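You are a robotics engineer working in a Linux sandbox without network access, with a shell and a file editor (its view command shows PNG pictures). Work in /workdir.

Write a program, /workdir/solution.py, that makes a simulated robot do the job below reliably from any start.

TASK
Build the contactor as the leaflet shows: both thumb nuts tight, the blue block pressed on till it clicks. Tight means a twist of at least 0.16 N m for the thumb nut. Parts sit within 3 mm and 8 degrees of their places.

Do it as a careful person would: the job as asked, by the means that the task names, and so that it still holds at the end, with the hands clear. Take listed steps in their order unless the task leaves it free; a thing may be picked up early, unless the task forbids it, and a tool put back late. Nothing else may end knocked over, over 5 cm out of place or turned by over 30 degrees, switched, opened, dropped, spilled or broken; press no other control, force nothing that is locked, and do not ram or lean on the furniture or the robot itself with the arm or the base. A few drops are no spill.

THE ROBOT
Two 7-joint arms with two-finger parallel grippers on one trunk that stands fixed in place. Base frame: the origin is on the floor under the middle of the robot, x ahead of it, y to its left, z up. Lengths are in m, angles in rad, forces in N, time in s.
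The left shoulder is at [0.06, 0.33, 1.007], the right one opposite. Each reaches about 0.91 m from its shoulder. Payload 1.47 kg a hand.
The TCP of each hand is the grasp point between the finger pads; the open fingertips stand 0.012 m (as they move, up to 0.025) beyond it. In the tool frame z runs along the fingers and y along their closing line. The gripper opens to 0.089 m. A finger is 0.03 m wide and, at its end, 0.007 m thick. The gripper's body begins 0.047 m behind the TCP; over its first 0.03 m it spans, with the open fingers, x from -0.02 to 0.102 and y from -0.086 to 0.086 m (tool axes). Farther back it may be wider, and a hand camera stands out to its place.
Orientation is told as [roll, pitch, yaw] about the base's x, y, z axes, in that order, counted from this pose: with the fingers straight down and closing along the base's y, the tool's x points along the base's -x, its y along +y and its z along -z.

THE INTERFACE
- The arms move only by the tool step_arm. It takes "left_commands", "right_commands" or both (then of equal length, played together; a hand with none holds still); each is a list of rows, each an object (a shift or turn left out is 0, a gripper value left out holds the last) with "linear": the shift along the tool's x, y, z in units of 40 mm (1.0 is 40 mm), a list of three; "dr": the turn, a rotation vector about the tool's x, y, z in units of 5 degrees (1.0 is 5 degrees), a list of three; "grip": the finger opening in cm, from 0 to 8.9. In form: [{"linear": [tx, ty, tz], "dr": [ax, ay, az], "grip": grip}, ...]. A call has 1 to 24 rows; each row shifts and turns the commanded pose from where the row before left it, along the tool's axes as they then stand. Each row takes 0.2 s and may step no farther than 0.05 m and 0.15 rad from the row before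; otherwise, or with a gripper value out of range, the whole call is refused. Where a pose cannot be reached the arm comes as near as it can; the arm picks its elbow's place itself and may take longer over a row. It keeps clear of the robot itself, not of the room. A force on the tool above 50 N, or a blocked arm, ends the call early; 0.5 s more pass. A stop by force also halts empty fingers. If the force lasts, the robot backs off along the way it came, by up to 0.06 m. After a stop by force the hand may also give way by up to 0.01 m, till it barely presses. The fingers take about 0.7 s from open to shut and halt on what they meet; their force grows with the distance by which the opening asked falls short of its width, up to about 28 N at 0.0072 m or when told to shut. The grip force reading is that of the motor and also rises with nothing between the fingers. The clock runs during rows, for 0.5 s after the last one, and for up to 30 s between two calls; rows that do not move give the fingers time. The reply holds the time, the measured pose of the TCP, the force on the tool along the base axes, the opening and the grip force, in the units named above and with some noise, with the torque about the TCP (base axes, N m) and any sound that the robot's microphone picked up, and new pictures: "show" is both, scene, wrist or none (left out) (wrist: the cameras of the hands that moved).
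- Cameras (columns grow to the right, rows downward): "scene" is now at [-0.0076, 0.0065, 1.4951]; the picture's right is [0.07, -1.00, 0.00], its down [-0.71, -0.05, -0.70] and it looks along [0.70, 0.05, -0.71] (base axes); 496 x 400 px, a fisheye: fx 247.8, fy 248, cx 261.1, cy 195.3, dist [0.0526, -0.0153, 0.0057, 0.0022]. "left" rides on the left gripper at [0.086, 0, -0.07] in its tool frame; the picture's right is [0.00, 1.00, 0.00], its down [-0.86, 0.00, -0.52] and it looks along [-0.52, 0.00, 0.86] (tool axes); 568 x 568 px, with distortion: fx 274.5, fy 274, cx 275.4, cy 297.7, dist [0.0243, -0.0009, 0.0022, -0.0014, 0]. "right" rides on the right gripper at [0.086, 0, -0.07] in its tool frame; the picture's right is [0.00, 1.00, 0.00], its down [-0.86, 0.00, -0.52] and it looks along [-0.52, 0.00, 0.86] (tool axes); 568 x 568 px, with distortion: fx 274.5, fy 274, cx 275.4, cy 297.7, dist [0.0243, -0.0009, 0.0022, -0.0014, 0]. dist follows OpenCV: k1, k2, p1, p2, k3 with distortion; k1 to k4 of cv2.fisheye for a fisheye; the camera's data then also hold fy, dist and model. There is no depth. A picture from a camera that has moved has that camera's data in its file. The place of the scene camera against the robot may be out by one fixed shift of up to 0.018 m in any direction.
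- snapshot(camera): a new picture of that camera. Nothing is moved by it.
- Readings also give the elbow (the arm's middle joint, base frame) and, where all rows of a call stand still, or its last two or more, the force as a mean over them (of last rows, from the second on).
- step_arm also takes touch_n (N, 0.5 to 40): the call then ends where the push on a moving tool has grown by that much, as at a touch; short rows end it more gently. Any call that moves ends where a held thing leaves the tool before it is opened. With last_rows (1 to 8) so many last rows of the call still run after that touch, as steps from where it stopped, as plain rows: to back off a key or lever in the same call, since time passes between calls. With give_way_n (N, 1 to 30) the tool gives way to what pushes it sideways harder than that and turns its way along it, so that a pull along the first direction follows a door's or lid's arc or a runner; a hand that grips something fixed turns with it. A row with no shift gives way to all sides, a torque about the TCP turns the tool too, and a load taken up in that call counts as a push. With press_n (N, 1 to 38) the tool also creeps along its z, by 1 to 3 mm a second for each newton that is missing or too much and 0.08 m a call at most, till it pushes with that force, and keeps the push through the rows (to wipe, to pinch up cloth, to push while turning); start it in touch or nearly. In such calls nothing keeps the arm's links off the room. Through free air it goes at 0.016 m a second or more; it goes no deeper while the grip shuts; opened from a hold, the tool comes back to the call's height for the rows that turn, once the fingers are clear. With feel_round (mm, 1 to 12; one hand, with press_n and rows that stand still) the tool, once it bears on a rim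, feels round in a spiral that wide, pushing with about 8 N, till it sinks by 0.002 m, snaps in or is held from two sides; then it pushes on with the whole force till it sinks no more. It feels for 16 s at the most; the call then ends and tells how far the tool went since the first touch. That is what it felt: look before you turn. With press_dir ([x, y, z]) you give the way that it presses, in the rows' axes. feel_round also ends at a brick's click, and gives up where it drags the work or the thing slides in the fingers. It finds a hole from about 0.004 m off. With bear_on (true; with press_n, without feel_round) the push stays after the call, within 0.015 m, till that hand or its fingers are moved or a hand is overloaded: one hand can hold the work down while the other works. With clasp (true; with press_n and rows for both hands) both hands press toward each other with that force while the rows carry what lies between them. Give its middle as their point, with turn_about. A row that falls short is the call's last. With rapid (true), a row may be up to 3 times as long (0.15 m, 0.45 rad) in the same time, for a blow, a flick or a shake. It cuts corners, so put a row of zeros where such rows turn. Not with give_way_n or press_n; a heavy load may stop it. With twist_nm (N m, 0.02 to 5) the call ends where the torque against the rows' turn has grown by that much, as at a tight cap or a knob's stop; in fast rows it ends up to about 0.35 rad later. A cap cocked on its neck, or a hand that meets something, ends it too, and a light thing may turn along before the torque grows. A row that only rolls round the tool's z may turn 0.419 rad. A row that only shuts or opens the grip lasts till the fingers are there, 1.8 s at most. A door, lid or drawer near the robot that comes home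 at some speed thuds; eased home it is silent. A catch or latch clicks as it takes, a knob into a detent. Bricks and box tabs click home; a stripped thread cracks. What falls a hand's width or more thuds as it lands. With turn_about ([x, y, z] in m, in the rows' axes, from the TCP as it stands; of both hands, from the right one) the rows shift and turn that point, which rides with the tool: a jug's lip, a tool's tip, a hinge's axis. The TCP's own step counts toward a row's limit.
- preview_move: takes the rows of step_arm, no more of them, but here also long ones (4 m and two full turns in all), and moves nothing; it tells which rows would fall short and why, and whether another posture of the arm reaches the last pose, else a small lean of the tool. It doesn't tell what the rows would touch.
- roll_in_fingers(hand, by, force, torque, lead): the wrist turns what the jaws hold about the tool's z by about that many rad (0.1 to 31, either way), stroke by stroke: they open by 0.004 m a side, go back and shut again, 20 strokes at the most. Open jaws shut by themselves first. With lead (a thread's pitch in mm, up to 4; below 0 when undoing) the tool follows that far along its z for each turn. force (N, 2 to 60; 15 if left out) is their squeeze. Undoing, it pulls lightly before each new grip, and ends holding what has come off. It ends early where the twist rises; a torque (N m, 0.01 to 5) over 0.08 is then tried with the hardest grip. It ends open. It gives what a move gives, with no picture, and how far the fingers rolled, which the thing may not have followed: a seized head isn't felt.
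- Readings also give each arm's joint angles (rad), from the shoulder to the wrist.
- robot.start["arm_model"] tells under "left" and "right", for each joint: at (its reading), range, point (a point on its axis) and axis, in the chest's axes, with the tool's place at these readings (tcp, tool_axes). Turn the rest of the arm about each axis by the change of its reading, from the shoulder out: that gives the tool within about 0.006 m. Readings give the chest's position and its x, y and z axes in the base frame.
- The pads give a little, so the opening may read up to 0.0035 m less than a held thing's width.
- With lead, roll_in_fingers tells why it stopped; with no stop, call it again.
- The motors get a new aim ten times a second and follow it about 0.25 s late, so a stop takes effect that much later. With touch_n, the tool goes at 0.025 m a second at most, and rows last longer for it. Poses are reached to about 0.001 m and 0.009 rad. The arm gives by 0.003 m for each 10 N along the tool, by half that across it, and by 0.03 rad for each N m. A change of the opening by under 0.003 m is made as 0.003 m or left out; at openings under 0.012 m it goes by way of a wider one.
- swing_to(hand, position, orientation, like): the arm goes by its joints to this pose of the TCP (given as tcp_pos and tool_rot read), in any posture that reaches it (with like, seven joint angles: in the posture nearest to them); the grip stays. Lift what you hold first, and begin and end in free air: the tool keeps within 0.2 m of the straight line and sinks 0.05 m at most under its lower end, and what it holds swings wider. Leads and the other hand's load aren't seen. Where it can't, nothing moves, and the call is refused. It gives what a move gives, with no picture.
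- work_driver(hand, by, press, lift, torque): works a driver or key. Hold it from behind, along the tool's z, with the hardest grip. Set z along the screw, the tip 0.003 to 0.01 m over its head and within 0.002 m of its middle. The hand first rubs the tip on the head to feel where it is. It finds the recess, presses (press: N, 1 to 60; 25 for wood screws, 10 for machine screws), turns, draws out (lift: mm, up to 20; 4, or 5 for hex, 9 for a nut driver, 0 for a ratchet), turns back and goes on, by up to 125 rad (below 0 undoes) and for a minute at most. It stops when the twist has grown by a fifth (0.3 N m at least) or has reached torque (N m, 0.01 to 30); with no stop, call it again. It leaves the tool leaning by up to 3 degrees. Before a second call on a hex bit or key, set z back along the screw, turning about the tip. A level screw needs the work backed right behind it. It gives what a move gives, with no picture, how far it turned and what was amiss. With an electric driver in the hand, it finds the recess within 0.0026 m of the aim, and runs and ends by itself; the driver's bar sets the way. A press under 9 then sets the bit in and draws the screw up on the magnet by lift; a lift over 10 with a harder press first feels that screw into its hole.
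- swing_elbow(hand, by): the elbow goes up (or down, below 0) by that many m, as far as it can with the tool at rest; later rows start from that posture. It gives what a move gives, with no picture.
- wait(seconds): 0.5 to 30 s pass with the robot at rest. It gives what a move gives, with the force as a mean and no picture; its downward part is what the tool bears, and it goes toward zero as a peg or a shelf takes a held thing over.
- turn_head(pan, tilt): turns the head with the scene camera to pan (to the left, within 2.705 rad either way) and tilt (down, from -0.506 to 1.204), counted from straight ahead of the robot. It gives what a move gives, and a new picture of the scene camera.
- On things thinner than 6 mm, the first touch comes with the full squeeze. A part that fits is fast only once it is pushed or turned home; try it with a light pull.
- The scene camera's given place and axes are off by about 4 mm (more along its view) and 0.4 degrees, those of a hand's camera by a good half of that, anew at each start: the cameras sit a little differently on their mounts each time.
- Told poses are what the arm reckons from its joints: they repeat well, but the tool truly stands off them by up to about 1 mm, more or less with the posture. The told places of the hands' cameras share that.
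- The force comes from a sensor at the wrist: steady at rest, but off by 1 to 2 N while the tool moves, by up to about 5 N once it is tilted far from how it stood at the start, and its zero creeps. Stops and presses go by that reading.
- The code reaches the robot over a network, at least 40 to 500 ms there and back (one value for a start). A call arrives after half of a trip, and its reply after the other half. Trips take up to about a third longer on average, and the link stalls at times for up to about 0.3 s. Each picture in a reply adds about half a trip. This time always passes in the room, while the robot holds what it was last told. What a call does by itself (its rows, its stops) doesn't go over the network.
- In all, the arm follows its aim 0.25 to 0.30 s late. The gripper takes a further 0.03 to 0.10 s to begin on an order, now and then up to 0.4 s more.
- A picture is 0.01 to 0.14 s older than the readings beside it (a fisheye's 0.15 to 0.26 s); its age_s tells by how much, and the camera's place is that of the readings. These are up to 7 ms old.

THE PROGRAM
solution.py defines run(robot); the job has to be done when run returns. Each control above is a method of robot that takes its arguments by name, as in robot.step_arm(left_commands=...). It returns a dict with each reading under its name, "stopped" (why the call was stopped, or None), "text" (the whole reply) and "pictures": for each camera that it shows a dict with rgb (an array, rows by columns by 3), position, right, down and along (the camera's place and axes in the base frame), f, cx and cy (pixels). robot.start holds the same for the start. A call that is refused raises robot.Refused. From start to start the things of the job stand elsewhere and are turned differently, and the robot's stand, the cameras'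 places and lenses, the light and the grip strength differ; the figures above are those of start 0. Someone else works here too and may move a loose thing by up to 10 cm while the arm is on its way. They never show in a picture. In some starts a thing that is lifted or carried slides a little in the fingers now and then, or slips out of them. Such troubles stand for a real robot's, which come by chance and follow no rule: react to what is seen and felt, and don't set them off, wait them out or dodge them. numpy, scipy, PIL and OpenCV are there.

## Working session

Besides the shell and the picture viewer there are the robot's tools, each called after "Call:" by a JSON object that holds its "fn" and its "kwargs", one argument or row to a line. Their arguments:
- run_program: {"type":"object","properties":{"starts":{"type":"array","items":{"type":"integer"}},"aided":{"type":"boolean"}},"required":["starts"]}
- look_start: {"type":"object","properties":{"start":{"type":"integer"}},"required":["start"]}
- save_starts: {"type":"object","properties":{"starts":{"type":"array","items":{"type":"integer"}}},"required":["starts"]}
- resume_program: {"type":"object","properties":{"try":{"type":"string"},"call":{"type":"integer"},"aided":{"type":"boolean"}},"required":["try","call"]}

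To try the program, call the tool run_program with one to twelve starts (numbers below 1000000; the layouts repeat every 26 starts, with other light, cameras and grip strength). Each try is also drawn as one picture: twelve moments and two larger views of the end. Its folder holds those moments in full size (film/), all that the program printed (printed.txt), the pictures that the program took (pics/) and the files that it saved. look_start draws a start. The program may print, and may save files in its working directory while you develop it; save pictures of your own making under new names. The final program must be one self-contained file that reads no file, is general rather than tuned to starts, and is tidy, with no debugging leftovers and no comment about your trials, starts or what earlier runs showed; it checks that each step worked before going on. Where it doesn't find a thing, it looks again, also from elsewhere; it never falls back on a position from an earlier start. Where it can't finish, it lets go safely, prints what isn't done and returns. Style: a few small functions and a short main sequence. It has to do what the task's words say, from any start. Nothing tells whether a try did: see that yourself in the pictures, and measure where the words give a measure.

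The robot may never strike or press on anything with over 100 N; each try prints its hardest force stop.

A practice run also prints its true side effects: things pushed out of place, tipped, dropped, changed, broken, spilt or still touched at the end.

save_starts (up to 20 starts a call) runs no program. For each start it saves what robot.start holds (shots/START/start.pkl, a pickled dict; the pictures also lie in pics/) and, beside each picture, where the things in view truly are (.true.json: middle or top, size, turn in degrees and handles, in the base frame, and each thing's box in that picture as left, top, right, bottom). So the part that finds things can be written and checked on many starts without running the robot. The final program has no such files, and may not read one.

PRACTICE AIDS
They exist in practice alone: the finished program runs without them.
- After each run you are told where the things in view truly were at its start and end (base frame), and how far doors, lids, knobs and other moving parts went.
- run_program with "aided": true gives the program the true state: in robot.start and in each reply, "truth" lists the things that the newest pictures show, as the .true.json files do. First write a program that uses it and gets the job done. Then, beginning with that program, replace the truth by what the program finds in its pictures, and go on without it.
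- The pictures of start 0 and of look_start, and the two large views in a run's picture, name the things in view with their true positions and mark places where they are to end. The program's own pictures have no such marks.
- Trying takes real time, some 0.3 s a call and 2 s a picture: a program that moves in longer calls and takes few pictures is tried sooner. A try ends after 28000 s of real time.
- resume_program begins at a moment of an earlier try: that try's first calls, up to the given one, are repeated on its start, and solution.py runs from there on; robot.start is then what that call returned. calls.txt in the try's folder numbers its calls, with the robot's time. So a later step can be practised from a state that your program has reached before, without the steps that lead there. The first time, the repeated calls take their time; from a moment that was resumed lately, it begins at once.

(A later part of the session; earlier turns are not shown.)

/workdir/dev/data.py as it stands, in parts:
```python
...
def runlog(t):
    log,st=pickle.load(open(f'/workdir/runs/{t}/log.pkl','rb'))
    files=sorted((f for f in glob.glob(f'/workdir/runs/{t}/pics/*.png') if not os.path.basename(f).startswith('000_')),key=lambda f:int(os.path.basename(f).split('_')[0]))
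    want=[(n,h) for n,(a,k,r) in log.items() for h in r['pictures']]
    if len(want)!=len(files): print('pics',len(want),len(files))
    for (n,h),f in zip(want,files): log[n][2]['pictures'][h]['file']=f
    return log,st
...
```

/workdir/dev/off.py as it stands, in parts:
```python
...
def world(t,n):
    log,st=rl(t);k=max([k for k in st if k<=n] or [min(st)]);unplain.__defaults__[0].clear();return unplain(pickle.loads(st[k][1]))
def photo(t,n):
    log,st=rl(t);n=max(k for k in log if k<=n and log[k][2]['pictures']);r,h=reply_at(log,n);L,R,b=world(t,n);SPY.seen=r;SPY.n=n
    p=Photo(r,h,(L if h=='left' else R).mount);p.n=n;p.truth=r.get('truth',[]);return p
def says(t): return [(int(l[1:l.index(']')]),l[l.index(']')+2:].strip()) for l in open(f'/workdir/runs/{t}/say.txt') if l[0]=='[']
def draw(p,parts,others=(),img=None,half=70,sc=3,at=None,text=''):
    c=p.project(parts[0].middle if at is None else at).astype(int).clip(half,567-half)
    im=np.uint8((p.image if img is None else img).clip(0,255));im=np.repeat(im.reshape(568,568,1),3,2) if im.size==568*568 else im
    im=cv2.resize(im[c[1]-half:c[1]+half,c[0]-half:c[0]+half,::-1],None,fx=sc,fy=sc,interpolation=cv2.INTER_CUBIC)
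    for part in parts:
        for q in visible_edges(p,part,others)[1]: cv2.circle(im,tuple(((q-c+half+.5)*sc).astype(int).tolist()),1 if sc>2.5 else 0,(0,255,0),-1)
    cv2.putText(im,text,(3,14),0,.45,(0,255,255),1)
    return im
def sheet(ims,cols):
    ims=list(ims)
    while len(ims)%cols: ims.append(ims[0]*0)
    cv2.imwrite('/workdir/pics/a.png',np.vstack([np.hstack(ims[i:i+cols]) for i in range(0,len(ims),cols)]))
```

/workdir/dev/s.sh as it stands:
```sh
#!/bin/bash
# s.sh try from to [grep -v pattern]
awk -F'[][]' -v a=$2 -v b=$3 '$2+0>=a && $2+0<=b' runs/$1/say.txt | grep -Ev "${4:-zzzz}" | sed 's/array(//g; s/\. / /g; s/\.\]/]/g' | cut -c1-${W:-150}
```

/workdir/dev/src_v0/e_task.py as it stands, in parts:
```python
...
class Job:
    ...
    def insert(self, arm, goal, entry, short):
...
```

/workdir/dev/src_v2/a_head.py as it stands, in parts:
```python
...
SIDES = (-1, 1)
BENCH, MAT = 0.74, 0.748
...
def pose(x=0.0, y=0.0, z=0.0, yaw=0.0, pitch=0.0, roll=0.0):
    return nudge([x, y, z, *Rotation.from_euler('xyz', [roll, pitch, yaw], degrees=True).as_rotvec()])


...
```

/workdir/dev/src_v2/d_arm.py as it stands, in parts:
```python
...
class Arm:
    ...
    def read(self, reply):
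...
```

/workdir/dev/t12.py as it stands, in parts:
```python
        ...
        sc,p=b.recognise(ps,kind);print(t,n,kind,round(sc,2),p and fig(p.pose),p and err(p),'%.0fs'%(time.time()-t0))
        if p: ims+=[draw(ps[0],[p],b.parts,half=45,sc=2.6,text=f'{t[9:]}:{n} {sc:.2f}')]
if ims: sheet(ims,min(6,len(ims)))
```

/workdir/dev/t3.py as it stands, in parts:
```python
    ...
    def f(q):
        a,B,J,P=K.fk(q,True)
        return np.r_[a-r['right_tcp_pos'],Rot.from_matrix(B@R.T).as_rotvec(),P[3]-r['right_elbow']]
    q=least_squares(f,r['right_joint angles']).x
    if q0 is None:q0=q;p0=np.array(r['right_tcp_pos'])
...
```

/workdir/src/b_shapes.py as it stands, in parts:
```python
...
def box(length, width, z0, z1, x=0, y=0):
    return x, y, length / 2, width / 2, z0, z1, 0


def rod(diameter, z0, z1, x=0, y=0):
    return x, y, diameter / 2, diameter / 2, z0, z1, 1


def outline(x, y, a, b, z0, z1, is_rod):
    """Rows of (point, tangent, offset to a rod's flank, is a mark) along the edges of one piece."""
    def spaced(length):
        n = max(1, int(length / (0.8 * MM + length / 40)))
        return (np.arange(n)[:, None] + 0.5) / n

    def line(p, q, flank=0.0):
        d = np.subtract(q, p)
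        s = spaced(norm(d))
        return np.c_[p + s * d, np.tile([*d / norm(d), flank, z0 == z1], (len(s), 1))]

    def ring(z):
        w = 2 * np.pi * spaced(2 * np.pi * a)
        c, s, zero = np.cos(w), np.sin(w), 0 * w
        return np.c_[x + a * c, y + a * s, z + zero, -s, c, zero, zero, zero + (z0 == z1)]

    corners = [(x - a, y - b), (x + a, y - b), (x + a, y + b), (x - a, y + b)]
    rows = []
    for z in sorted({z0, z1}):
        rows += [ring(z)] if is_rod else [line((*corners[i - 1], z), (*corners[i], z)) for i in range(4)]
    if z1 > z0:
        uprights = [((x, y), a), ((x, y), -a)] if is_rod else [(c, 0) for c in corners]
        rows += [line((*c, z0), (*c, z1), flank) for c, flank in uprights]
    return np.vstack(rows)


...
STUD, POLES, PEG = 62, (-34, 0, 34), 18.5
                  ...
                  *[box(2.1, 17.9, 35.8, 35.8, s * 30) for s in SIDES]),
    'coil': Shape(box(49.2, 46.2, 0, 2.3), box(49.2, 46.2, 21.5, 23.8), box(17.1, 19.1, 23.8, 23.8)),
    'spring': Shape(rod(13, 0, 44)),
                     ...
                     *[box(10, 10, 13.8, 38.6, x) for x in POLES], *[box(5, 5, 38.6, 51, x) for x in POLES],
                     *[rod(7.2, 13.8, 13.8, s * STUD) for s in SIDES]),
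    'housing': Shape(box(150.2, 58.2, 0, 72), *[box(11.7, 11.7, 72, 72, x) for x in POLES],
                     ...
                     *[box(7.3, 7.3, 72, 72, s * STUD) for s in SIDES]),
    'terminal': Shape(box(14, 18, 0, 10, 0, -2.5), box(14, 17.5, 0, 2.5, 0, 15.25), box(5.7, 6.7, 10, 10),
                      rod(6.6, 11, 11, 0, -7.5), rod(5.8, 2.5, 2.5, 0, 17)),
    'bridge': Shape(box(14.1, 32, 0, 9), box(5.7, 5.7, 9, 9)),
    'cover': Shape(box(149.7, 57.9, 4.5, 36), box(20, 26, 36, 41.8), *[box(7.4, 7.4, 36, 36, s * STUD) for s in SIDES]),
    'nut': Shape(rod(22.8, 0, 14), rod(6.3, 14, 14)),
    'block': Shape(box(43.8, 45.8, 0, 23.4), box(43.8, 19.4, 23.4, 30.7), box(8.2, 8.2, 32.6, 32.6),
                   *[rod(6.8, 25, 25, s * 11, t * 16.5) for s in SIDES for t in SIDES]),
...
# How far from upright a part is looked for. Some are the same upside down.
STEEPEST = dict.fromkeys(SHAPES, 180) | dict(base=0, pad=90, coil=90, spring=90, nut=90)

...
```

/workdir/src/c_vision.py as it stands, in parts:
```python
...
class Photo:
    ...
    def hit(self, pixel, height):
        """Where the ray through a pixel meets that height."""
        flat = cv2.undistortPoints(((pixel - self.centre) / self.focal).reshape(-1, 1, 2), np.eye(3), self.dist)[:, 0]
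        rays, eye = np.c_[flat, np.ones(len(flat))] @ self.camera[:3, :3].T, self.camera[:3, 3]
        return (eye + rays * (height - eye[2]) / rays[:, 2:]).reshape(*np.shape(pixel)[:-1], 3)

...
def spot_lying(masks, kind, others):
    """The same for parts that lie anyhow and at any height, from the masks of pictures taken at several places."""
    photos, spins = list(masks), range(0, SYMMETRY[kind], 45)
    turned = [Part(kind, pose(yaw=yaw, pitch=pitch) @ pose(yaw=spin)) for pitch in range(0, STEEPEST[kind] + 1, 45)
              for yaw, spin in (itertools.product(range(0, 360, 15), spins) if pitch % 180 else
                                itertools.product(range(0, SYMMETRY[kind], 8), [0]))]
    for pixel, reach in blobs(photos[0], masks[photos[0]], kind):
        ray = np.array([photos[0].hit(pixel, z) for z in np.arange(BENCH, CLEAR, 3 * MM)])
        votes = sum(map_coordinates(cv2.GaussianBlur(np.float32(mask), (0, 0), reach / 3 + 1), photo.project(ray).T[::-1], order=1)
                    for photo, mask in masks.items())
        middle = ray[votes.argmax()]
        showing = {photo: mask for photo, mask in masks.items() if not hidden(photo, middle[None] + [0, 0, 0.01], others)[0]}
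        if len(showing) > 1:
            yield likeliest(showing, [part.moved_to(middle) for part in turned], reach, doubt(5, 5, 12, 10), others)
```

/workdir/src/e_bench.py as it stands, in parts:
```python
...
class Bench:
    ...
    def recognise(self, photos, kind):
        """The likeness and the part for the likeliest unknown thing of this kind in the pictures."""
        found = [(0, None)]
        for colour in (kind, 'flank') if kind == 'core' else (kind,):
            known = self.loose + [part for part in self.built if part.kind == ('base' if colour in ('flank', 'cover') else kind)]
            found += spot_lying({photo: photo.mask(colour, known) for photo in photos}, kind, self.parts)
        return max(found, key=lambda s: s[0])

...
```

Call:
{"fn": "run_program", "kwargs": {
  "starts": [31,32,40,46,47,100,102,105],
  "aided": true
}}

```text
start 31: the program ran to its end; ended at 784 s after 389 calls; force stops 0; side effects: none; picture: runs/022_start31/film.png
truly, at the start (base frame, m): contactor base middle [0.717, -0.002, 0.804], turned -84.0 degrees; buffer pad middle [0.627, 0.188, 0.752], turned -78.0 degrees; magnet core middle [0.701, 0.203, 0.766], turned -78.0 degrees; contactor coil middle [0.615, 0.318, 0.76], turned -78.0 degrees; return spring middle [0.703, 0.311, 0.77], turned -78.0 degrees; armature carrier middle [0.777, 0.255, 0.774], turned -78.0 degrees; contactor housing middle [0.847, 0.331, 0.788], turned -78.0 degrees; copper terminal middle [0.578, -0.19, 0.754], turned 90.0 degrees; copper terminal middle [0.662, -0.191, 0.754], turned -90.0 degrees; contact bridge middle [0.734, -0.191, 0.752], turned -90.0 degrees; copper terminal middle [0.577, -0.24, 0.754], turned 90.0 degrees; copper terminal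 middle [0.662, -0.241, 0.754], turned -90.0 degrees; contact bridge middle [0.733, -0.241, 0.752], turned -90.0 degrees; copper terminal middle [0.577, -0.29, 0.754], turned 90.0 degrees; copper terminal middle [0.661, -0.291, 0.754], turned -90.0 degrees; contact bridge middle [0.733, -0.291, 0.752], turned -90.0 degrees
truly, at the end (base frame, m): contactor base middle [0.616, 0.006, 0.804], turned -90.0 degrees; buffer pad middle [0.705, 0.069, 0.744], turned 137.0 degrees; magnet core middle [0.745, 0.147, 0.766], turned -166.0 degrees; contactor coil middle [0.623, 0.273, 0.76], turned 162.0 degrees; return spring middle [0.802, 0.077, 0.746], turned -168.0 degrees; return spring middle [0.853, 0.076, 0.746], turned 16.0 degrees; armature carrier middle [0.752, 0.281, 0.757], turned -118.0 degrees; contactor housing middle [0.847, 0.331, 0.788], turned -78.0 degrees; copper terminal middle [0.577, -0.19, 0.754], turned 89.0 degrees; copper terminal middle [0.662, -0.191, 0.754], turned -90.0 degrees; contact bridge middle [0.618, -0.327, 0.752], turned -91.0 degrees; copper terminal middle [0.588, -0.226, 0.752], turned -165.0 degrees; copper terminal middle [0.662, -0.241, 0.754], turned -90.0 degrees; contact bridge middle [0.731, -0.248, 0.752], turned -92.0 degrees; copper terminal middle [0.733, 0.002, 0.747], turned 53.0 degrees; copper terminal middle [0.661, -0.291, 0.754], turned -90.0 degrees
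[147] TROUBLE terminal the fingers did not get round it
[389] DONE

start 32: the program ran to its end; ended at 706 s after 411 calls; force stops 0; side effects: none; picture: runs/022_start32/film.png
truly, at the start (base frame, m): contactor base middle [0.761, -0.03, 0.804], turned -107.0 degrees; buffer pad middle [0.589, 0.278, 0.752], turned -104.0 degrees; magnet core middle [0.662, 0.26, 0.766], turned -104.0 degrees; contactor coil middle [0.635, 0.401, 0.76], turned -104.0 degrees; return spring middle [0.724, 0.404, 0.77], turned -104.0 degrees; return spring middle [0.712, 0.356, 0.77], turned -104.0 degrees; armature carrier middle [0.753, 0.273, 0.774], turned -104.0 degrees; contactor housing middle [0.85, 0.311, 0.788], turned -104.0 degrees; copper terminal middle [0.584, -0.193, 0.754], turned 85.0 degrees; copper terminal middle [0.668, -0.201, 0.754], turned -95.0 degrees; contact bridge middle [0.739, -0.208, 0.752], turned -95.0 degrees; copper terminal middle [0.579, -0.243, 0.754], turned 85.0 degrees; copper terminal middle [0.663, -0.251, 0.754], turned -95.0 degrees; contact bridge middle [0.735, -0.258, 0.752], turned -95.0 degrees; copper terminal middle [0.575, -0.293, 0.754], turned 85.0 degrees; copper terminal middle [0.659, -0.301, 0.754], turned -95.0 degrees
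truly, at the end (base frame, m): contactor base middle [0.615, 0.009, 0.804], turned -90.0 degrees; buffer pad middle [0.703, 0.093, 0.744], turned -104.0 degrees; magnet core middle [0.635, 0.268, 0.766], turned -103.0 degrees; contactor coil middle [0.75, 0.184, 0.76], turned -101.0 degrees; return spring middle [0.733, 0.325, 0.754], turned 11.0 degrees; return spring middle [0.607, 0.146, 0.746], turned -178.0 degrees; armature carrier middle [0.803, 0.341, 0.774], turned -107.0 degrees; contactor housing middle [0.85, 0.311, 0.788], turned -104.0 degrees; copper terminal middle [0.593, -0.197, 0.752], turned -149.0 degrees; copper terminal middle [0.668, -0.201, 0.754], turned -95.0 degrees; contact bridge middle [0.765, -0.208, 0.752], turned -70.0 degrees; copper terminal middle [0.819, -0.058, 0.747], turned -170.0 degrees; copper terminal middle [0.663, -0.251, 0.754], turned -95.0 degrees; contact bridge middle [0.605, -0.286, 0.752], turned -92.0 degrees; copper terminal middle [0.659, -0.301, 0.754], turned -95.0 degrees; contact bridge middle [0.753, -0.313, 0.752], turned -102.0 degrees
[411] DONE

start 40: the program ran to its end; ended at 734 s after 367 calls; force stops 0; side effects: none; picture: runs/022_start40/film.png
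truly, at the start (base frame, m): contactor base middle [0.703, 0.008, 0.804], turned -68.0 degrees; buffer pad middle [0.619, 0.225, 0.752], turned -92.0 degrees; magnet core middle [0.694, 0.223, 0.766], turned -92.0 degrees; contactor coil middle [0.638, 0.355, 0.76], turned -92.0 degrees; return spring middle [0.722, 0.327, 0.77], turned -92.0 degrees; armature carrier middle [0.78, 0.255, 0.774], turned -92.0 degrees; contactor housing middle [0.867, 0.312, 0.788], turned -92.0 degrees; copper terminal middle [0.605, -0.146, 0.754], turned 83.0 degrees; copper terminal middle [0.689, -0.156, 0.754], turned -97.0 degrees; contact bridge middle [0.76, -0.166, 0.752], turned -97.0 degrees; copper terminal middle [0.599, -0.195, 0.754], turned 83.0 degrees; copper terminal middle [0.683, -0.206, 0.754], turned -97.0 degrees; contact bridge middle [0.754, -0.215, 0.752], turned -97.0 degrees; copper terminal middle [0.593, -0.245, 0.754], turned 83.0 degrees; copper terminal middle [0.676, -0.256, 0.754], turned -97.0 degrees; contact bridge middle [0.748, -0.265, 0.752], turned -97.0 degrees
truly, at the end (base frame, m): contactor base middle [0.614, 0.01, 0.804], turned -90.0 degrees; buffer pad middle [0.636, 0.284, 0.752], turned 166.0 degrees; magnet core middle [0.738, 0.286, 0.766], turned 179.0 degrees; contactor coil middle [0.711, 0.124, 0.752], turned -87.0 degrees; return spring middle [0.756, 0.191, 0.754], turned -164.0 degrees; return spring middle [0.565, 0.155, 0.746], turned 11.0 degrees; armature carrier middle [0.802, 0.195, 0.774], turned -91.0 degrees; contactor housing middle [0.867, 0.312, 0.788], turned -92.0 degrees; copper terminal middle [0.689, -0.156, 0.754], turned -97.0 degrees; contact bridge middle [0.758, -0.166, 0.752], turned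 -97.0 degrees; copper terminal middle [0.635, -0.157, 0.754], turned 98.0 degrees; copper terminal middle [0.683, -0.206, 0.754], turned -97.0 degrees; contact bridge middle [0.613, -0.247, 0.752], turned 50.0 degrees; copper terminal middle [0.626, -0.288, 0.754], turned 84.0 degrees; copper terminal middle [0.676, -0.256, 0.754], turned -97.0 degrees; contact bridge middle [0.759, -0.25, 0.752], turned -97.0 degrees
[86] TROUBLE block it slipped out of the fingers
[118] TROUBLE nut the fingers did not get round it
[154] TROUBLE terminal it is no longer where it was
[189] TROUBLE bridge it slipped out of the fingers
[367] DONE

start 46: the program ran to its end; ended at 699 s after 399 calls; force stops 0; side effects: none; picture: runs/022_start46/film.png
truly, at the start (base frame, m): contactor base middle [0.794, 0.02, 0.804], turned -97.0 degrees; buffer pad middle [0.593, 0.241, 0.752], turned -99.0 degrees; magnet core middle [0.667, 0.229, 0.766], turned -99.0 degrees; contactor coil middle [0.628, 0.367, 0.76], turned -99.0 degrees; return spring middle [0.708, 0.329, 0.77], turned -99.0 degrees; armature carrier middle [0.756, 0.251, 0.774], turned -99.0 degrees; contactor housing middle [0.85, 0.297, 0.788], turned -99.0 degrees; copper terminal middle [0.585, -0.16, 0.754], turned 92.0 degrees; copper terminal middle [0.67, -0.156, 0.754], turned -88.0 degrees; contact bridge middle [0.742, -0.154, 0.752], turned -88.0 degrees; copper terminal middle [0.587, -0.21, 0.754], turned 92.0 degrees; copper terminal middle [0.672, -0.206, 0.754], turned -88.0 degrees; contact bridge middle [0.744, -0.204, 0.752], turned -88.0 degrees; copper terminal middle [0.589, -0.26, 0.754], turned 92.0 degrees; copper terminal middle [0.674, -0.256, 0.754], turned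 -88.0 degrees; contact bridge middle [0.746, -0.254, 0.752], turned -88.0 degrees
truly, at the end (base frame, m): contactor base middle [0.615, 0.007, 0.804], turned -90.0 degrees; buffer pad middle [0.604, 0.149, 0.749], turned -128.0 degrees; magnet core middle [0.757, 0.197, 0.766], turned 154.0 degrees; contactor coil middle [0.657, 0.262, 0.76], turned -99.0 degrees; return spring middle [0.735, 0.072, 0.746], turned 2.0 degrees; armature carrier middle [0.841, 0.06, 0.747], turned -73.0 degrees; contactor housing middle [0.85, 0.296, 0.788], turned -99.0 degrees; copper terminal middle [0.671, -0.37, 0.752], turned 38.0 degrees; copper terminal middle [0.67, -0.156, 0.754], turned -88.0 degrees; contact bridge middle [0.589, -0.238, 0.752], turned -88.0 degrees; copper terminal middle [0.607, -0.332, 0.755], turned -59.0 degrees; copper terminal middle [0.672, -0.206, 0.754], turned -88.0 degrees; contact bridge middle [0.731, -0.194, 0.752], turned -88.0 degrees; copper terminal middle [0.667, -0.025, 0.744], turned 89.0 degrees; copper terminal middle [0.674, -0.256, 0.754], turned -88.0 degrees; contact bridge middle [0.746, -0.254, 0.752], turned -88.0 degrees
[268] TROUBLE bridge the fingers did not get round it
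[399] DONE

start 47: the program ran to its end; ended at 871 s after 418 calls; force stops 0; side effects: none; picture: runs/022_start47/film.png
truly, at the start (base frame, m): contactor base middle [0.746, 0.015, 0.804], turned -113.0 degrees; buffer pad middle [0.619, 0.211, 0.752], turned -78.0 degrees; magnet core middle [0.693, 0.227, 0.766], turned -78.0 degrees; contactor coil middle [0.606, 0.342, 0.76], turned -78.0 degrees; return spring middle [0.684, 0.384, 0.77], turned -78.0 degrees; armature carrier middle [0.768, 0.28, 0.774], turned -78.0 degrees; contactor housing middle [0.838, 0.356, 0.788], turned -78.0 degrees; copper terminal middle [0.586, -0.207, 0.754], turned 95.0 degrees; copper terminal middle [0.67, -0.2, 0.754], turned -85.0 degrees; contact bridge middle [0.742, -0.194, 0.752], turned -85.0 degrees; copper terminal middle [0.59, -0.257, 0.754], turned 95.0 degrees; copper terminal middle [0.674, -0.25, 0.754], turned -85.0 degrees; contact bridge middle [0.746, -0.244, 0.752], turned -85.0 degrees; copper terminal middle [0.594, -0.307, 0.754], turned 95.0 degrees; copper terminal middle [0.679, -0.3, 0.754], turned -85.0 degrees; contact bridge middle [0.75, -0.294, 0.752], turned -85.0 degrees
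truly, at the end (base frame, m): contactor base middle [0.614, 0.008, 0.804], turned -90.0 degrees; buffer pad middle [0.595, 0.117, 0.747], turned 155.0 degrees; magnet core middle [0.866, -0.011, 0.749], turned 86.0 degrees; contactor coil middle [0.757, 0.104, 0.752], turned 162.0 degrees; return spring middle [0.695, 0.066, 0.746], turned 28.0 degrees; armature carrier middle [0.786, 0.248, 0.774], turned -109.0 degrees; contactor housing middle [0.839, 0.356, 0.788], turned -78.0 degrees; copper terminal middle [0.664, -0.01, 0.749], turned 138.0 degrees; copper terminal middle [0.67, -0.2, 0.754], turned -85.0 degrees; contact bridge middle [0.687, -0.08, 0.744], turned -93.0 degrees; copper terminal middle [0.611, -0.239, 0.754], turned 137.0 degrees; copper terminal middle [0.674, -0.25, 0.754], turned -85.0 degrees; contact bridge middle [0.754, -0.213, 0.752], turned -85.0 degrees; copper terminal middle [0.586, -0.316, 0.754], turned 95.0 degrees; copper terminal middle [0.679, -0.3, 0.754], turned -85.0 degrees; contact bridge middle [0.762, -0.3, 0.752], turned -86.0 degrees
[418] DONE

start 100: the program ran to its end; ended at 444 s after 213 calls; force stops 0; side effects: none; picture: runs/022_start100/film.png
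truly, at the start (base frame, m): contactor base middle [0.714, -0.028, 0.804], turned -89.0 degrees; buffer pad middle [0.601, 0.21, 0.752], turned -85.0 degrees; magnet core middle [0.676, 0.217, 0.766], turned -85.0 degrees; contactor coil middle [0.604, 0.341, 0.76], turned -85.0 degrees; return spring middle [0.686, 0.374, 0.77], turned -85.0 degrees; return spring middle [0.691, 0.324, 0.77], turned -85.0 degrees; armature carrier middle [0.757, 0.26, 0.774], turned -85.0 degrees; contactor housing middle [0.836, 0.328, 0.788], turned -85.0 degrees; copper terminal middle [0.59, -0.199, 0.754], turned 85.0 degrees; copper terminal middle [0.674, -0.207, 0.754], turned -95.0 degrees; contact bridge middle [0.746, -0.214, 0.752], turned -95.0 degrees; copper terminal middle [0.585, -0.249, 0.754], turned 85.0 degrees; copper terminal middle [0.67, -0.257, 0.754], turned -95.0 degrees; contact bridge middle [0.741, -0.263, 0.752], turned -95.0 degrees; copper terminal middle [0.581, -0.298, 0.754], turned 85.0 degrees; copper terminal middle [0.665, -0.306, 0.754], turned -95.0 degrees
truly, at the end (base frame, m): contactor base middle [0.617, 0.008, 0.804], turned -90.0 degrees; buffer pad middle [0.601, 0.21, 0.752], turned -85.0 degrees; magnet core middle [0.676, 0.217, 0.766], turned -85.0 degrees; contactor coil middle [0.604, 0.341, 0.76], turned -85.0 degrees; return spring middle [0.686, 0.374, 0.77], turned -85.0 degrees; return spring middle [0.691, 0.324, 0.77], turned -85.0 degrees; armature carrier middle [0.757, 0.26, 0.774], turned -85.0 degrees; contactor housing middle [0.836, 0.328, 0.788], turned -85.0 degrees; copper terminal middle [0.658, -0.18, 0.752], turned 119.0 degrees; copper terminal middle [0.674, -0.207, 0.754], turned -95.0 degrees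; contact bridge middle [0.746, -0.214, 0.752], turned -95.0 degrees; copper terminal middle [0.591, -0.248, 0.754], turned 88.0 degrees; copper terminal middle [0.67, -0.257, 0.754], turned -95.0 degrees; contact bridge middle [0.741, -0.263, 0.752], turned -95.0 degrees; copper terminal middle [0.611, -0.327, 0.754], turned 91.0 degrees; copper terminal middle [0.665, -0.306, 0.754], turned -95.0 degrees
[212] CRASH ^^^^^^^^^^^^^^^^^ File "solution.py", line 536, in follow if self.step(rows, leg[-1], **options)['stopped']: ~~~~~~~~~^^^^^^^^^^^^^^^^^^^^

start 102: the program ran to its end; ended at 762 s after 411 calls; force stops 0; side effects: none; picture: runs/022_start102/film.png
truly, at the start (base frame, m): contactor base middle [0.76, -0.01, 0.804], turned -71.0 degrees; buffer pad middle [0.594, 0.195, 0.752], turned -88.0 degrees; magnet core middle [0.669, 0.198, 0.766], turned -88.0 degrees; contactor coil middle [0.604, 0.326, 0.76], turned -88.0 degrees; return spring middle [0.69, 0.304, 0.77], turned -88.0 degrees; armature carrier middle [0.753, 0.237, 0.774], turned -88.0 degrees; contactor housing middle [0.835, 0.3, 0.788], turned -88.0 degrees; copper terminal middle [0.594, -0.176, 0.754], turned 81.0 degrees; copper terminal middle [0.678, -0.19, 0.754], turned -99.0 degrees; contact bridge middle [0.749, -0.202, 0.752], turned -99.0 degrees; copper terminal middle [0.586, -0.226, 0.754], turned 81.0 degrees; copper terminal middle [0.67, -0.239, 0.754], turned -99.0 degrees; contact bridge middle [0.74, -0.251, 0.752], turned -99.0 degrees; copper terminal middle [0.578, -0.275, 0.754], turned 81.0 degrees; copper terminal middle [0.662, -0.289, 0.754], turned -99.0 degrees; contact bridge middle [0.732, -0.3, 0.752], turned -99.0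 degrees
truly, at the end (base frame, m): contactor base middle [0.614, 0.008, 0.804], turned -90.0 degrees; buffer pad middle [0.618, 0.157, 0.752], turned -88.0 degrees; magnet core middle [0.683, 0.255, 0.757], turned -168.0 degrees; contactor coil middle [0.626, 0.314, 0.76], turned 167.0 degrees; return spring middle [0.718, 0.21, 0.754], turned -163.0 degrees; return spring middle [0.72, 0.08, 0.746], turned 131.0 degrees; armature carrier middle [0.753, 0.232, 0.774], turned -88.0 degrees; contactor housing middle [0.835, 0.3, 0.788], turned -88.0 degrees; copper terminal middle [0.602, -0.322, 0.754], turned 91.0 degrees; copper terminal middle [0.678, -0.19, 0.754], turned -99.0 degrees; contact bridge middle [0.712, -0.014, 0.744], turned -103.0 degrees; copper terminal middle [0.607, -0.211, 0.754], turned 73.0 degrees; copper terminal middle [0.67, -0.239, 0.754], turned -99.0 degrees; contact bridge middle [0.752, -0.262, 0.752], turned 77.0 degrees; copper terminal middle [0.666, 0.05, 0.746], turned -70.0 degrees; copper terminal middle [0.662, -0.289, 0.754], turned -99.0 degrees
[411] DONE

start 105: the program ran to its end; ended at 685 s after 383 calls; force stops 0; side effects: none; picture: runs/022_start105/film.png
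truly, at the start (base frame, m): contactor base middle [0.731, 0.033, 0.804], turned -54.0 degrees; buffer pad middle [0.578, 0.271, 0.752], turned -101.0 degrees; magnet core middle [0.652, 0.256, 0.766], turned -101.0 degrees; contactor coil middle [0.618, 0.395, 0.76], turned -101.0 degrees; return spring middle [0.707, 0.403, 0.77], turned -101.0 degrees; return spring middle [0.697, 0.354, 0.77], turned -101.0 degrees; armature carrier middle [0.742, 0.274, 0.774], turned -101.0 degrees; contactor housing middle [0.837, 0.316, 0.788], turned -101.0 degrees; copper terminal middle [0.576, -0.248, 0.754], turned 103.0 degrees; copper terminal middle [0.659, -0.229, 0.754], turned -77.0 degrees; contact bridge middle [0.729, -0.213, 0.752], turned -77.0 degrees; copper terminal middle [0.587, -0.297, 0.754], turned 103.0 degrees; copper terminal middle [0.67, -0.278, 0.754], turned -77.0 degrees; contact bridge middle [0.74, -0.262, 0.752], turned -77.0 degrees; copper terminal middle [0.598, -0.345, 0.754], turned 103.0 degrees; copper terminal middle [0.681, -0.327, 0.754], turned -77.0 degrees
truly, at the end (base frame, m): contactor base middle [0.615, 0.008, 0.804], turned -90.0 degrees; buffer pad middle [0.705, 0.098, 0.744], turned -90.0 degrees; magnet core middle [0.719, 0.202, 0.766], turned -154.0 degrees; contactor coil middle [0.671, 0.265, 0.76], turned -147.0 degrees; return spring middle [0.762, 0.021, 0.746], turned 91.0 degrees; return spring middle [0.824, 0.133, 0.746], turned 66.0 degrees; armature carrier middle [0.735, 0.312, 0.757], turned -131.0 degrees; contactor housing middle [0.837, 0.316, 0.788], turned -101.0 degrees; copper terminal middle [0.818, -0.06, 0.746], turned 29.0 degrees; copper terminal middle [0.659, -0.229, 0.754],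 turned -77.0 degrees; contact bridge middle [0.729, -0.213, 0.752], turned -77.0 degrees; copper terminal middle [0.697, -0.024, 0.744], turned 96.0 degrees; copper terminal middle [0.67, -0.278, 0.754], turned -77.0 degrees; contact bridge middle [0.622, -0.316, 0.752], turned -84.0 degrees; copper terminal middle [0.698, -0.135, 0.747], turned 136.0 degrees; copper terminal middle [0.681, -0.327, 0.754], turned -77.0 degrees
[123] TROUBLE nut it is no longer where it was
[205] TROUBLE bridge the fingers did not get round it
[383] DONE
```

```bash
cd /workdir; tail -3 runs/022_start100/say.txt | cut -c1-250; dev/s.sh 022_start100 200 211 | tail -4; cat > dev/ds.py <<'E'
exec(open('/workdir/dev/off.py').read())
def samples():
    for f in sorted(glob.glob('/workdir/runs/022_*')):
        t=f.split('/')[-1]
        for n,l in says(t):
            if l.startswith('DATA'): yield t,n,l.split()[1],int(l.split()[2]),eval(l.split('|')[1])
def views(t,n):
    ps=[photo(t,n)]
    for i in (0,1): ps.insert(0,photo(t,ps[0].n-1))
    return ps
E
python - <<'E'
exec(open('/workdir/dev/ds.py').read())
d=collections.defaultdict(list)
for t,n,k,nat,tr in samples(): d[k].append(('n' if nat else '')+str(tr and tr[2]))
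for k,v in d.items(): print(k,' '.join(sorted(v)))
ims=[]
for kind in ('bridge','terminal','block','nut','coil','carrier','core'):
  c=0
  for t,n,k,nat,tr in samples():
    if k==kind and tr and tr[2]>10 and c<(8 if k=='terminal' else 4 if k=='bridge' else 3):
        c+=1;ims.append(draw(views(t,n)[0],[],at=np.array(tr[0]),half=30 if k in('bridge','terminal','nut') else 50,sc=2.5 if k in('bridge','terminal','nut') else 1.5,text=f'{k} {tr[2]}'))
sheet(ims,8)
E
```

```text
[207] DATA terminal 0 0.12 [0.6 -0.33] | ([0.611, -0.327, 0.754], 91.0, 0)
[210] locate bridge [746.7 -211.8 748. 0. 0. -95.3] by [-1.4 2.1 0. -0.2] [0.96] [0.99] T[-0.7 -2.2 -0.5] 0 0
[212] CRASH ^^^^^^^^^^^^^^^^^ File "solution.py", line 536, in follow if self.step(rows, leg[-1], **options)['stopped']: ~~~~~~~~~^^^^^^^^^^^^^^^^^^^^^^^^^^ File "solution.py", line 522, in step reply = self.read(self.robot.step_arm(**{self.side + '_
[200] HEARD thud
[207] ===== data t 434.7
[207] DATA terminal 0 0.12 [0.6 -0.33] | ([0.611, -0.327, 0.754], 91.0, 0)
[210] locate bridge [746.7 -211.8 748 0 0 -95.3] by [-1.4 2.1 0 -0.2] [0.96] [0.99] T[-0.7 -2.2 -0.5] 0 0
block None None None None nNone nNone nNone
nut None None None None None None None None None None None nNone nNone nNone
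terminal 0 0 0 0 0 0 173 173 173 173 173 90 90 90 90 n0 n0 n0 n0 n0 n173 n90
bridge 0 0 180 None None n0 n0 n0 n0 n0 n0 n0 n0 n0 n0 n0 n0 n180
carrier 0 0 0 90 99 None n0
spring 90 90 90 90 90 90 90 90 90 90 90 90 n90 n90
core 0 0 0 90 90 None n0
coil 0 0 0 0 None n0 n0
pad 0 157 172 180 n0 n0 n0
```

View /workdir/pics/a.png

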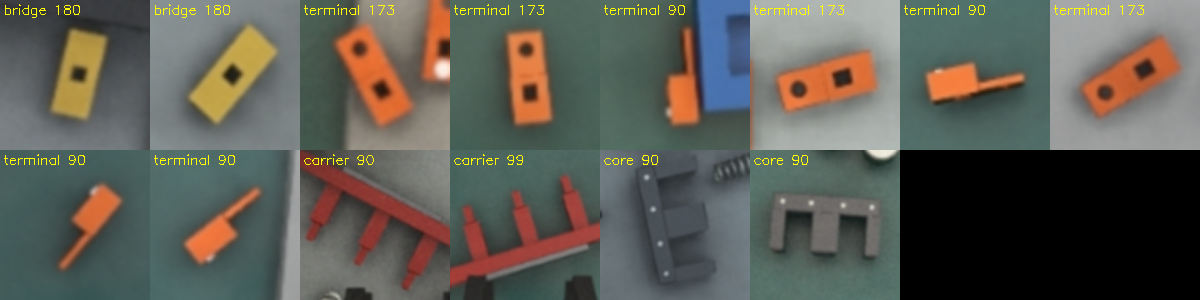

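```bash
cd /workdir && tail -1 runs/022_start100/say.txt | rev | cut -c1-260 | rev; tail -3 runs/022_start100/calls.txt | cut -c1-200; python - <<'E'
exec(open('/workdir/dev/ds.py').read())
log,st=rl('022_start100');print(log[212][2]['text'][:300])
p=photo('022_start31',100);print(len(p.truth),[t['name'][-6:] for t in p.truth])
ims=[]
for t,n in (('022_start31',147),('022_start46',268),('022_start105',205),('022_start40',118),('022_start105',123)):
    p=photo(t,n);ims.append(draw(p,[],at=p.hand[1][:3,3]-[0,0,.03],half=120,sc=1,text=f'{t}:{n}'))
sheet(ims,5)
E
```

```text
210 440.1 s step_arm
211 442.0 s step_arm
212 443.3 s step_arm
time_s: 443.3
left_tcp_pos: [0.5199, 0.3599, 1.0101]
left_tool_rot: [0.002, 0.26, 3.142]
left_wrist_force: [0.9, -0.4, -0.4]
left_moment: [0.07, 0.13, 0.01]
left_finger_gap: 0.0887
left_grasp_force: 0.1
left_joint angles: [-0.103, -0.241, 0.028, 2.25, 0.035, 0.874, -0.094]
left_elbow: [0.0411, 0.327
16 ['r base', 'er pad', 't core', 'r coil', 'spring', 'spring', 'arrier', 'ousing', 'rminal', 'rminal', 'bridge', 'rminal', 'rminal', 'bridge', 'rminal', 'rminal']bash: rev: command not found
bash: rev: command not found
```

View /workdir/pics/a.png

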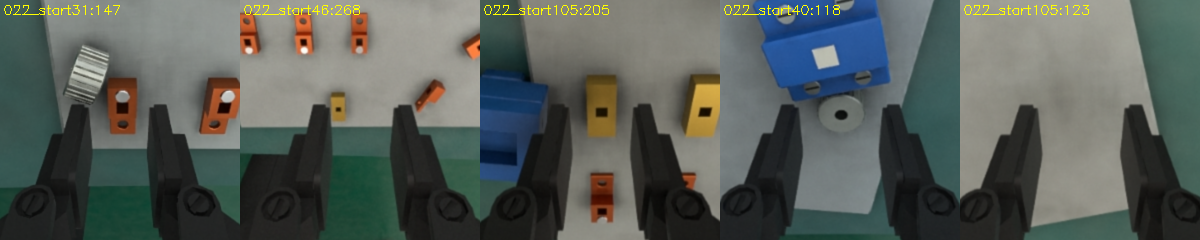

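```bash
cd /workdir && tail -1 runs/022_start100/say.txt | tail -c 230; dev/s.sh 022_start46 255 268; python - <<'E'
exec(open('/workdir/dev/ds.py').read())
log,st=rl('022_start100')
for n in (211,212):
    name,kw,r=log[n];print(n,{k:(v if k[-1]!='s' else (len(v),v[0])) for k,v in kw.items()},r['right_tcp_pos'],r['stopped'],r['right_wrist_force'])
log,st=rl('022_start46')
for n in range(262,269):
    name,kw,r=log[n];print(n,[k for k in kw],r['right_tcp_pos'],str(r['stopped'])[:30],r['right_wrist_force'],r['right_finger_gap'])
E
```

```text
[261] ===== data t 461.2
[261] DATA bridge 1 0.06 [0.73 -0.19] | ([0.731, -0.194, 0.752], -88.0, 0)
[264] locate bridge [745.5 -252.8 748.6 0 0 -87.6] by [0 -0.3 0 0.3] [1] [1.03] T[-14.5 58.8 -1.1] -0 0
[268] TROUBLE bridge the fingers did not get round it
211 {'right_commands': (4, {'linear': [0.6867392646376674, -0.4786187923006377, 0.05889794434318918], 'dr': [-0.007147095490901707, -0.24509556716009392, 0.09527832787764426]})} [0.6327, -0.2811, 0.9214] None [0.1, 0.1, 0.0]
212 {'right_commands': (24, {'linear': [0.064477398350124, -0.04966076767189964, 0.09069269813738734], 'dr': [-0.001523520323602819, -0.02681786513045628, 0.010505532779550918]}), 'touch_n': 4} [0.6329, -0.2789, 0.9177] None [0.2, 0.1, -0.1]
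262 ['right_commands'] [0.686, -0.2555, 0.9151] None [-0.7, -0.4, 0.1] 0.0241
263 ['right_commands'] [0.6859, -0.2553, 0.915] None [-0.4, -0.4, 0.0] 0.0267
264 ['right_commands', 'show'] [0.6858, -0.2553, 0.9149] None [-0.7, -0.5, -0.1] 0.0267
265 ['right_commands'] [0.7455, -0.2531, 0.9157] None [-0.6, -0.4, 0.2] 0.0267
266 ['right_commands', 'touch_n'] [0.7455, -0.2532, 0.7981] None [-0.1, -0.6, 0.8] 0.0267
267 ['right_commands', 'touch_n'] [0.7452, -0.2528, 0.7981] stopped in row 1 (right hand): [-0.8, -0.5, 0.8] 0.0267
268 ['right_commands'] [0.7449, -0.253, 0.7988] None [-0.6, -0.5, -0.2] 0.0267
```

```bash
cd /workdir && python - <<'E'
exec(open('/workdir/dev/ds.py').read())
log,st=rl('022_start100')
for n in (208,211,212):
    r=log[n][2];print(n,r['right_joint angles'],r['right_elbow'],[l[:200] for l in r['text'].splitlines() if not re.match('left|right|time|chest|head|truth',l)])
print([k for k in r])
log,st=rl('022_start46');print(log[267][2]['stopped'],log[267][1])
c=collections.Counter()
for f in glob.glob('/workdir/runs/021_*'):
    for n,(name,kw,r) in runlog(f.split('/')[-1])[0].items():
        for k in r:
            if not re.match('left|right|time|chest|head|truth|text|pict',k) and r[k]: c[k,re.sub(r'[\d.]+|left|right','',str(r[k]))[:170]]+=1
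for k,v in c.most_common(): print(v,k)
E
```

```text
208 [-0.061, 1.211, 1.065, 0.438, 2.14, -1.616, -2.765] [0.346, -0.302, 1.0859] []
211 [-0.093, 1.218, 1.182, 0.489, 2.037, -1.627, -2.726] [0.3451, -0.3082, 1.0889] []
212 [-0.082, 1.229, 1.183, 0.473, 2.03, -1.628, -2.728] [0.3461, -0.3052, 1.0871] []
['stopped', 'text', 'time_s', 'left_tcp_pos', 'left_tool_rot', 'left_wrist_force', 'left_moment', 'left_finger_gap', 'left_grasp_force', 'left_joint angles', 'left_elbow', 'right_tcp_pos', 'right_tool_rot', 'right_wrist_force', 'right_moment', 'right_finger_gap', 'right_grasp_force', 'right_joint angles', 'right_elbow', 'right hand out of reach, approached as far as the arm can', "right joints allow a turn about the tool's z of", 'chest position', 'chest axes', 'head pan, tilt', 'truth', 'pictures']
stopped in row 1 (right hand): the force on the tool changed by as much as was asked; the commanded pose now lies on the row's line, as far along as the tool got {'right_commands': [{'linear': [1.1510326786146052e-05, -0.0013878180687126873, 0.12037930436140099], 'dr': [1.9788122244340666e-06, -0.0034377463845975446, -0.0020460877045263555]}], 'touch_n': 4}
848 ('stopped', "stopped in row  ( hand): the force on the tool changed by as much as was asked; the commanded pose now lies on the row's line, as far along as the tool got")
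360 ('stopped in row 5 (right hand)', "the force on the tool changed by as much as was asked; the commanded pose now lies on the row's line, as far along as the tool got")
202 ('stopped in row 4 (right hand)', "the force on the tool changed by as much as was asked; the commanded pose now lies on the row's line, as far along as the tool got")
82 ('stopped in row 6 (right hand)', "the force on the tool changed by as much as was asked; the commanded pose now lies on the row's line, as far along as the tool got")
23 ('stopped in row 9 (right hand)', "the force on the tool changed by as much as was asked; the commanded pose now lies on the row's line, as far along as the tool got")
18 ('stopped in row 5 (left hand)', "the force on the tool changed by as much as was asked; the commanded pose now lies on the row's line, as far along as the tool got")
17 ('stopped in row 4 (left hand)', "the force on the tool changed by as much as was asked; the commanded pose now lies on the row's line, as far along as the tool got")
16 ('stopped in row 15 (right hand)', "the force on the tool changed by as much as was asked; the commanded pose now lies on the row's line, as far along as the tool got")
14 ('stopped in row 8 (right hand)', "the force on the tool changed by as much as was asked; the commanded pose now lies on the row's line, as far along as the tool got")
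12 ('fingers rolled', '')
12 ('strokes', '')
10 ('stopped in row 21 (right hand)', "the force on the tool changed by as much as was asked; the commanded pose now lies on the row's line, as far along as the tool got")
7 ('stopped in row 8 (left hand)', "the force on the tool changed by as much as was asked; the commanded pose now lies on the row's line, as far along as the tool got")
7 ('stopped in row 24 (left hand)', "the force on the tool changed by as much as was asked; the commanded pose now lies on the row's line, as far along as the tool got")
6 ('stopped in row 19 (right hand)', "the force on the tool changed by as much as was asked; the commanded pose now lies on the row's line, as far along as the tool got")
6 ('stopped in row 22 (right hand)', "the force on the tool changed by as much as was asked; the commanded pose now lies on the row's line, as far along as the tool got")
6 ('stopped in row 11 (right hand)', "the force on the tool changed by as much as was asked; the commanded pose now lies on the row's line, as far along as the tool got")
6 ('stopped in row 20 (right hand)', "the force on the tool changed by as much as was asked; the commanded pose now lies on the row's line, as far along as the tool got")
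5 ('stopped', 'stopped in row  ( hand): the held thing  the tool; the commanded pose is now the measured one')
5 ('stopped in row 10 (right hand)', "the force on the tool changed by as much as was asked; the commanded pose now lies on the row's line, as far along as the tool got")
5 ('stopped in row 7 (left hand)', "the force on the tool changed by as much as was asked; the commanded pose now lies on the row's line, as far along as the tool got")
4 ('stopped', 'the twist at the wrist rose to the torque asked for')
4 ('stopped in row 15 (left hand)', "the force on the tool changed by as much as was asked; the commanded pose now lies on the row's line, as far along as the tool got")
4 ('stopped in row 9 (left hand)', "the force on the tool changed by as much as was asked; the commanded pose now lies on the row's line, as far along as the tool got")
4 ('stopped in row 13 (left hand)', "the force on the tool changed by as much as was asked; the commanded pose now lies on the row's line, as far along as the tool got")
3 ('stopped in row 12 (left hand)', "the force on the tool changed by as much as was asked; the commanded pose now lies on the row's line, as far along as the tool got")
3 ('stopped in row 23 (left hand)', "the force on the tool changed by as much as was asked; the commanded pose now lies on the row's line, as far along as the tool got")
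3 ('stopped in row 21 (left hand)', "the force on the tool changed by as much as was asked; the commanded pose now lies on the row's line, as far along as the tool got")
3 ('stopped in row 14 (right hand)', "the force on the tool changed by as much as was asked; the commanded pose now lies on the row's line, as far along as the tool got")
3 ('stopped in row 3 (right hand)', "the force on the tool changed by as much as was asked; the commanded pose now lies on the row's line, as far along as the tool got")
3 ('stopped in row 6 (left hand)', "the force on the tool changed by as much as was asked; the commanded pose now lies on the row's line, as far along as the tool got")
3 ('stopped in row 22 (left hand)', "the force on the tool changed by as much as was asked; the commanded pose now lies on the row's line, as far along as the tool got")
2 ('stopped in row 1 (right hand)', "the force on the tool changed by as much as was asked; the commanded pose now lies on the row's line, as far along as the tool got")
2 ('stopped in row 12 (right hand)', "the force on the tool changed by as much as was asked; the commanded pose now lies on the row's line, as far along as the tool got")
2 ('stopped in row 10 (left hand)', "the force on the tool changed by as much as was asked; the commanded pose now lies on the row's line, as far along as the tool got")
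2 ('stopped in row 18 (right hand)', "the force on the tool changed by as much as was asked; the commanded pose now lies on the row's line, as far along as the tool got")
2 ('stopped in row 7 (right hand)', "the force on the tool changed by as much as was asked; the commanded pose now lies on the row's line, as far along as the tool got")
2 ('stopped in row 18 (left hand)', "the force on the tool changed by as much as was asked; the commanded pose now lies on the row's line, as far along as the tool got")
2 ('stopped in row 14 (left hand)', "the force on the tool changed by as much as was asked; the commanded pose now lies on the row's line, as far along as the tool got")
2 ('stopped in row 16 (left hand)', "the force on the tool changed by as much as was asked; the commanded pose now lies on the row's line, as far along as the tool got")
2 ('stopped in row 19 (left hand)', "the force on the tool changed by as much as was asked; the commanded pose now lies on the row's line, as far along as the tool got")
2 ('stopped in row 11 (left hand)', "the force on the tool changed by as much as was asked; the commanded pose now lies on the row's line, as far along as the tool got")
1 ('stopped in row 17 (right hand)', "the force on the tool changed by as much as was asked; the commanded pose now lies on the row's line, as far along as the tool got")
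1 ('stopped in row 15 (left hand)', 'the held thing  the tool; the commanded pose is now the measured one')
1 ('stopped in row 3 (left hand)', 'the held thing  the tool; the commanded pose is now the measured one')
1 ('stopped in row 10 (left hand)', 'the held thing  the tool; the commanded pose is now the measured one')
1 ('stopped in row 1 (left hand)', 'the held thing  the tool; the commanded pose is now the measured one')
1 ('stopped in row 2 (right hand)', "the force on the tool changed by as much as was asked; the commanded pose now lies on the row's line, as far along as the tool got")
1 ('stopped in row 16 (right hand)', "the force on the tool changed by as much as was asked; the commanded pose now lies on the row's line, as far along as the tool got")
1 ('stopped in row 14 (left hand)', 'the held thing  the tool; the commanded pose is now the measured one')
1 ('stopped in row 3 (left hand)', "the force on the tool changed by as much as was asked; the commanded pose now lies on the row's line, as far along as the tool got")
1 ('stopped in row 24 (right hand)', "the force on the tool changed by as much as was asked; the commanded pose now lies on the row's line, as far along as the tool got")
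```

```bash
cd /workdir && python - <<'E'
from dev.sub import sub
sub('c_vision.py',"middle = ray[votes.argmax()]","middle = ray[np.argmax(votes >= 0.9 * votes.max())]")
sub('b_shapes.py','''def outline(x, y''','''def hole(piece):
    """The marks that a hole of this size leaves at both of its ends."""
    return [(*piece[:4], z, z, piece[6]) for z in piece[4:6]]


def outline(x, y''')
sub('b_shapes.py',"box(17.1, 19.1, 23.8, 23.8)","*hole(box(17.1, 19.1, 0, 23.8))")
sub('b_shapes.py',"*[rod(7.2, 13.8, 13.8, s * STUD) for s in SIDES]),","*hole(rod(7.2, 4.3, 13.8, STUD)), *hole(rod(7.2, 4.3, 13.8, -STUD))),")
sub('b_shapes.py',"box(5.7, 6.7, 10, 10),","*hole(box(5.7, 6.7, 0, 10)),")
sub('b_shapes.py',"rod(5.8, 2.5, 2.5, 0, 17)","*hole(rod(5.8, 0, 2.5, 0, 17))")
sub('b_shapes.py',"box(5.7, 5.7, 9, 9)","*hole(box(5.7, 5.7, 0, 9))")
sub('b_shapes.py',"rod(6.3, 14, 14)","*hole(rod(6.3, 0, 14))")
sub('b_shapes.py',"box(8.2, 8.2, 32.6, 32.6),","box(8.2, 8.2, 32.6, 32.6), box(21, 27, 0, 0),")
sub('b_shapes.py',"dict(base=0, pad=90, coil=90, spring=90, nut=90)","dict(base=0, housing=0, cover=0, pad=90, coil=90, spring=90, bridge=90, nut=90)")
E
cat > dev/t15.py <<'E'
exec(open('/workdir/dev/ds.py').read())
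import multiprocessing
cv2.setNumThreads(1)
kinds=sys.argv[1].split(',');NEG=len(sys.argv)>2 and sys.argv[2]=='neg'
plain_blobs=blobs
def job(s):
    global blobs
    t,n,kind,nat,tr=s;ps=views(t,n);L,R,b=world(t,n);t0=time.time()
    l=[l for k,l in says(t) if k==n and l.startswith('DATA')][0]
    site=np.array(tr[0][:2] if tr else [float(x) for x in l.split('[')[1].split(']')[0].split()])
    if not NEG: blobs=lambda p,m,k:[x for x in plain_blobs(p,m,k) if norm(p.hit(x[0],MAT)[:2]-site)<(.04 if tr else .11)]
    sc,p=b.recognise(ps,kind)
    tilt=p and round(np.degrees(np.arccos(p.pose[2,2].clip(-1,1))))
    e=round(norm(p.middle-tr[0])*1000) if p and tr else None
    ok=tr and p and e<4 and (abs(tilt-tr[2])<7 or STEEPEST[kind]==90 and abs(180-tilt-tr[2])<7)
    im=draw(ps[0],[p] if p else [],b.parts,half=50,sc=1.5,at=p.middle if p else np.r_[site,MAT],text=f'{t[9:]}:{n} {sc:.2f} {tilt}')
    return kind,f'{sc:.2f}'[1:]+('' if ok or not tr or NEG else f'!{t[9:]}:{n}(e{e} {tilt}/{tr[2]})'),im,(ok and sc>.5) or (NEG and sc<.3),time.time()-t0
S=list(samples())
if NEG:
    order='block nut terminal bridge carrier spring core coil pad'.split();rng=np.random.default_rng(0)
    S=[(*c[i][:2],k,0,None) for k in kinds for c in [[s for s in S if order.index(s[2])<order.index(k)]] for i in rng.choice(len(c),min(len(c),int(sys.argv[3])),False)]
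with multiprocessing.Pool(2) as pool: R=pool.map(job,[s for k in kinds for s in S if s[2]==k],1)
for k in kinds: print(k,'%.0fs'%np.mean([r[4] for r in R if r[0]==k]),' '.join(sorted(r[1] for r in R if r[0]==k)))
ims=[r[2] for r in R if not r[3]]
if ims: sheet(ims[:40],8)
E
export OMP_NUM_THREADS=1 OPENBLAS_NUM_THREADS=1; time python dev/t15.py block,nut,terminal,bridge,carrier,spring,core,coil,pad
```

```text
block 3s .00 .00 .00 .00 .77 .78 .97
nut 1s .00 .00 .00 .00 .00 .00 .00 .00 .00 .31 .41 .52 .53 .54
terminal 5s .00!47:164(eNone None/0) .55 .72 .74 .75 .76 .76 .77 .78 .79 .79 .80 .81 .84 .85 .85 .87 .87 .88 .89 .89 .90
bridge 2s .83 .84 .84 .85 .85 .86 .86 .87 .87 .87 .87 .87 .87 .87 .89 .89 .89 .90
carrier 15s .69 .78 .79 .79 .80 .82 .82
spring 0s .54 .56!40:277(e4 90/90) .58 .60 .60 .60!46:317(e4 90/90) .63 .65 .67 .67 .69 .69 .71 .71
core 16s .20!102:368(e62 56/90) .55 .61 .68 .70 .74 .78
coil 6s .88 .88 .89 .89 .89 .91 .92
pad 3s .86 .86 .89 .89 .90 .91 .92
real	3m52.621s
user	7m33.983s
sys	0m7.064s
```

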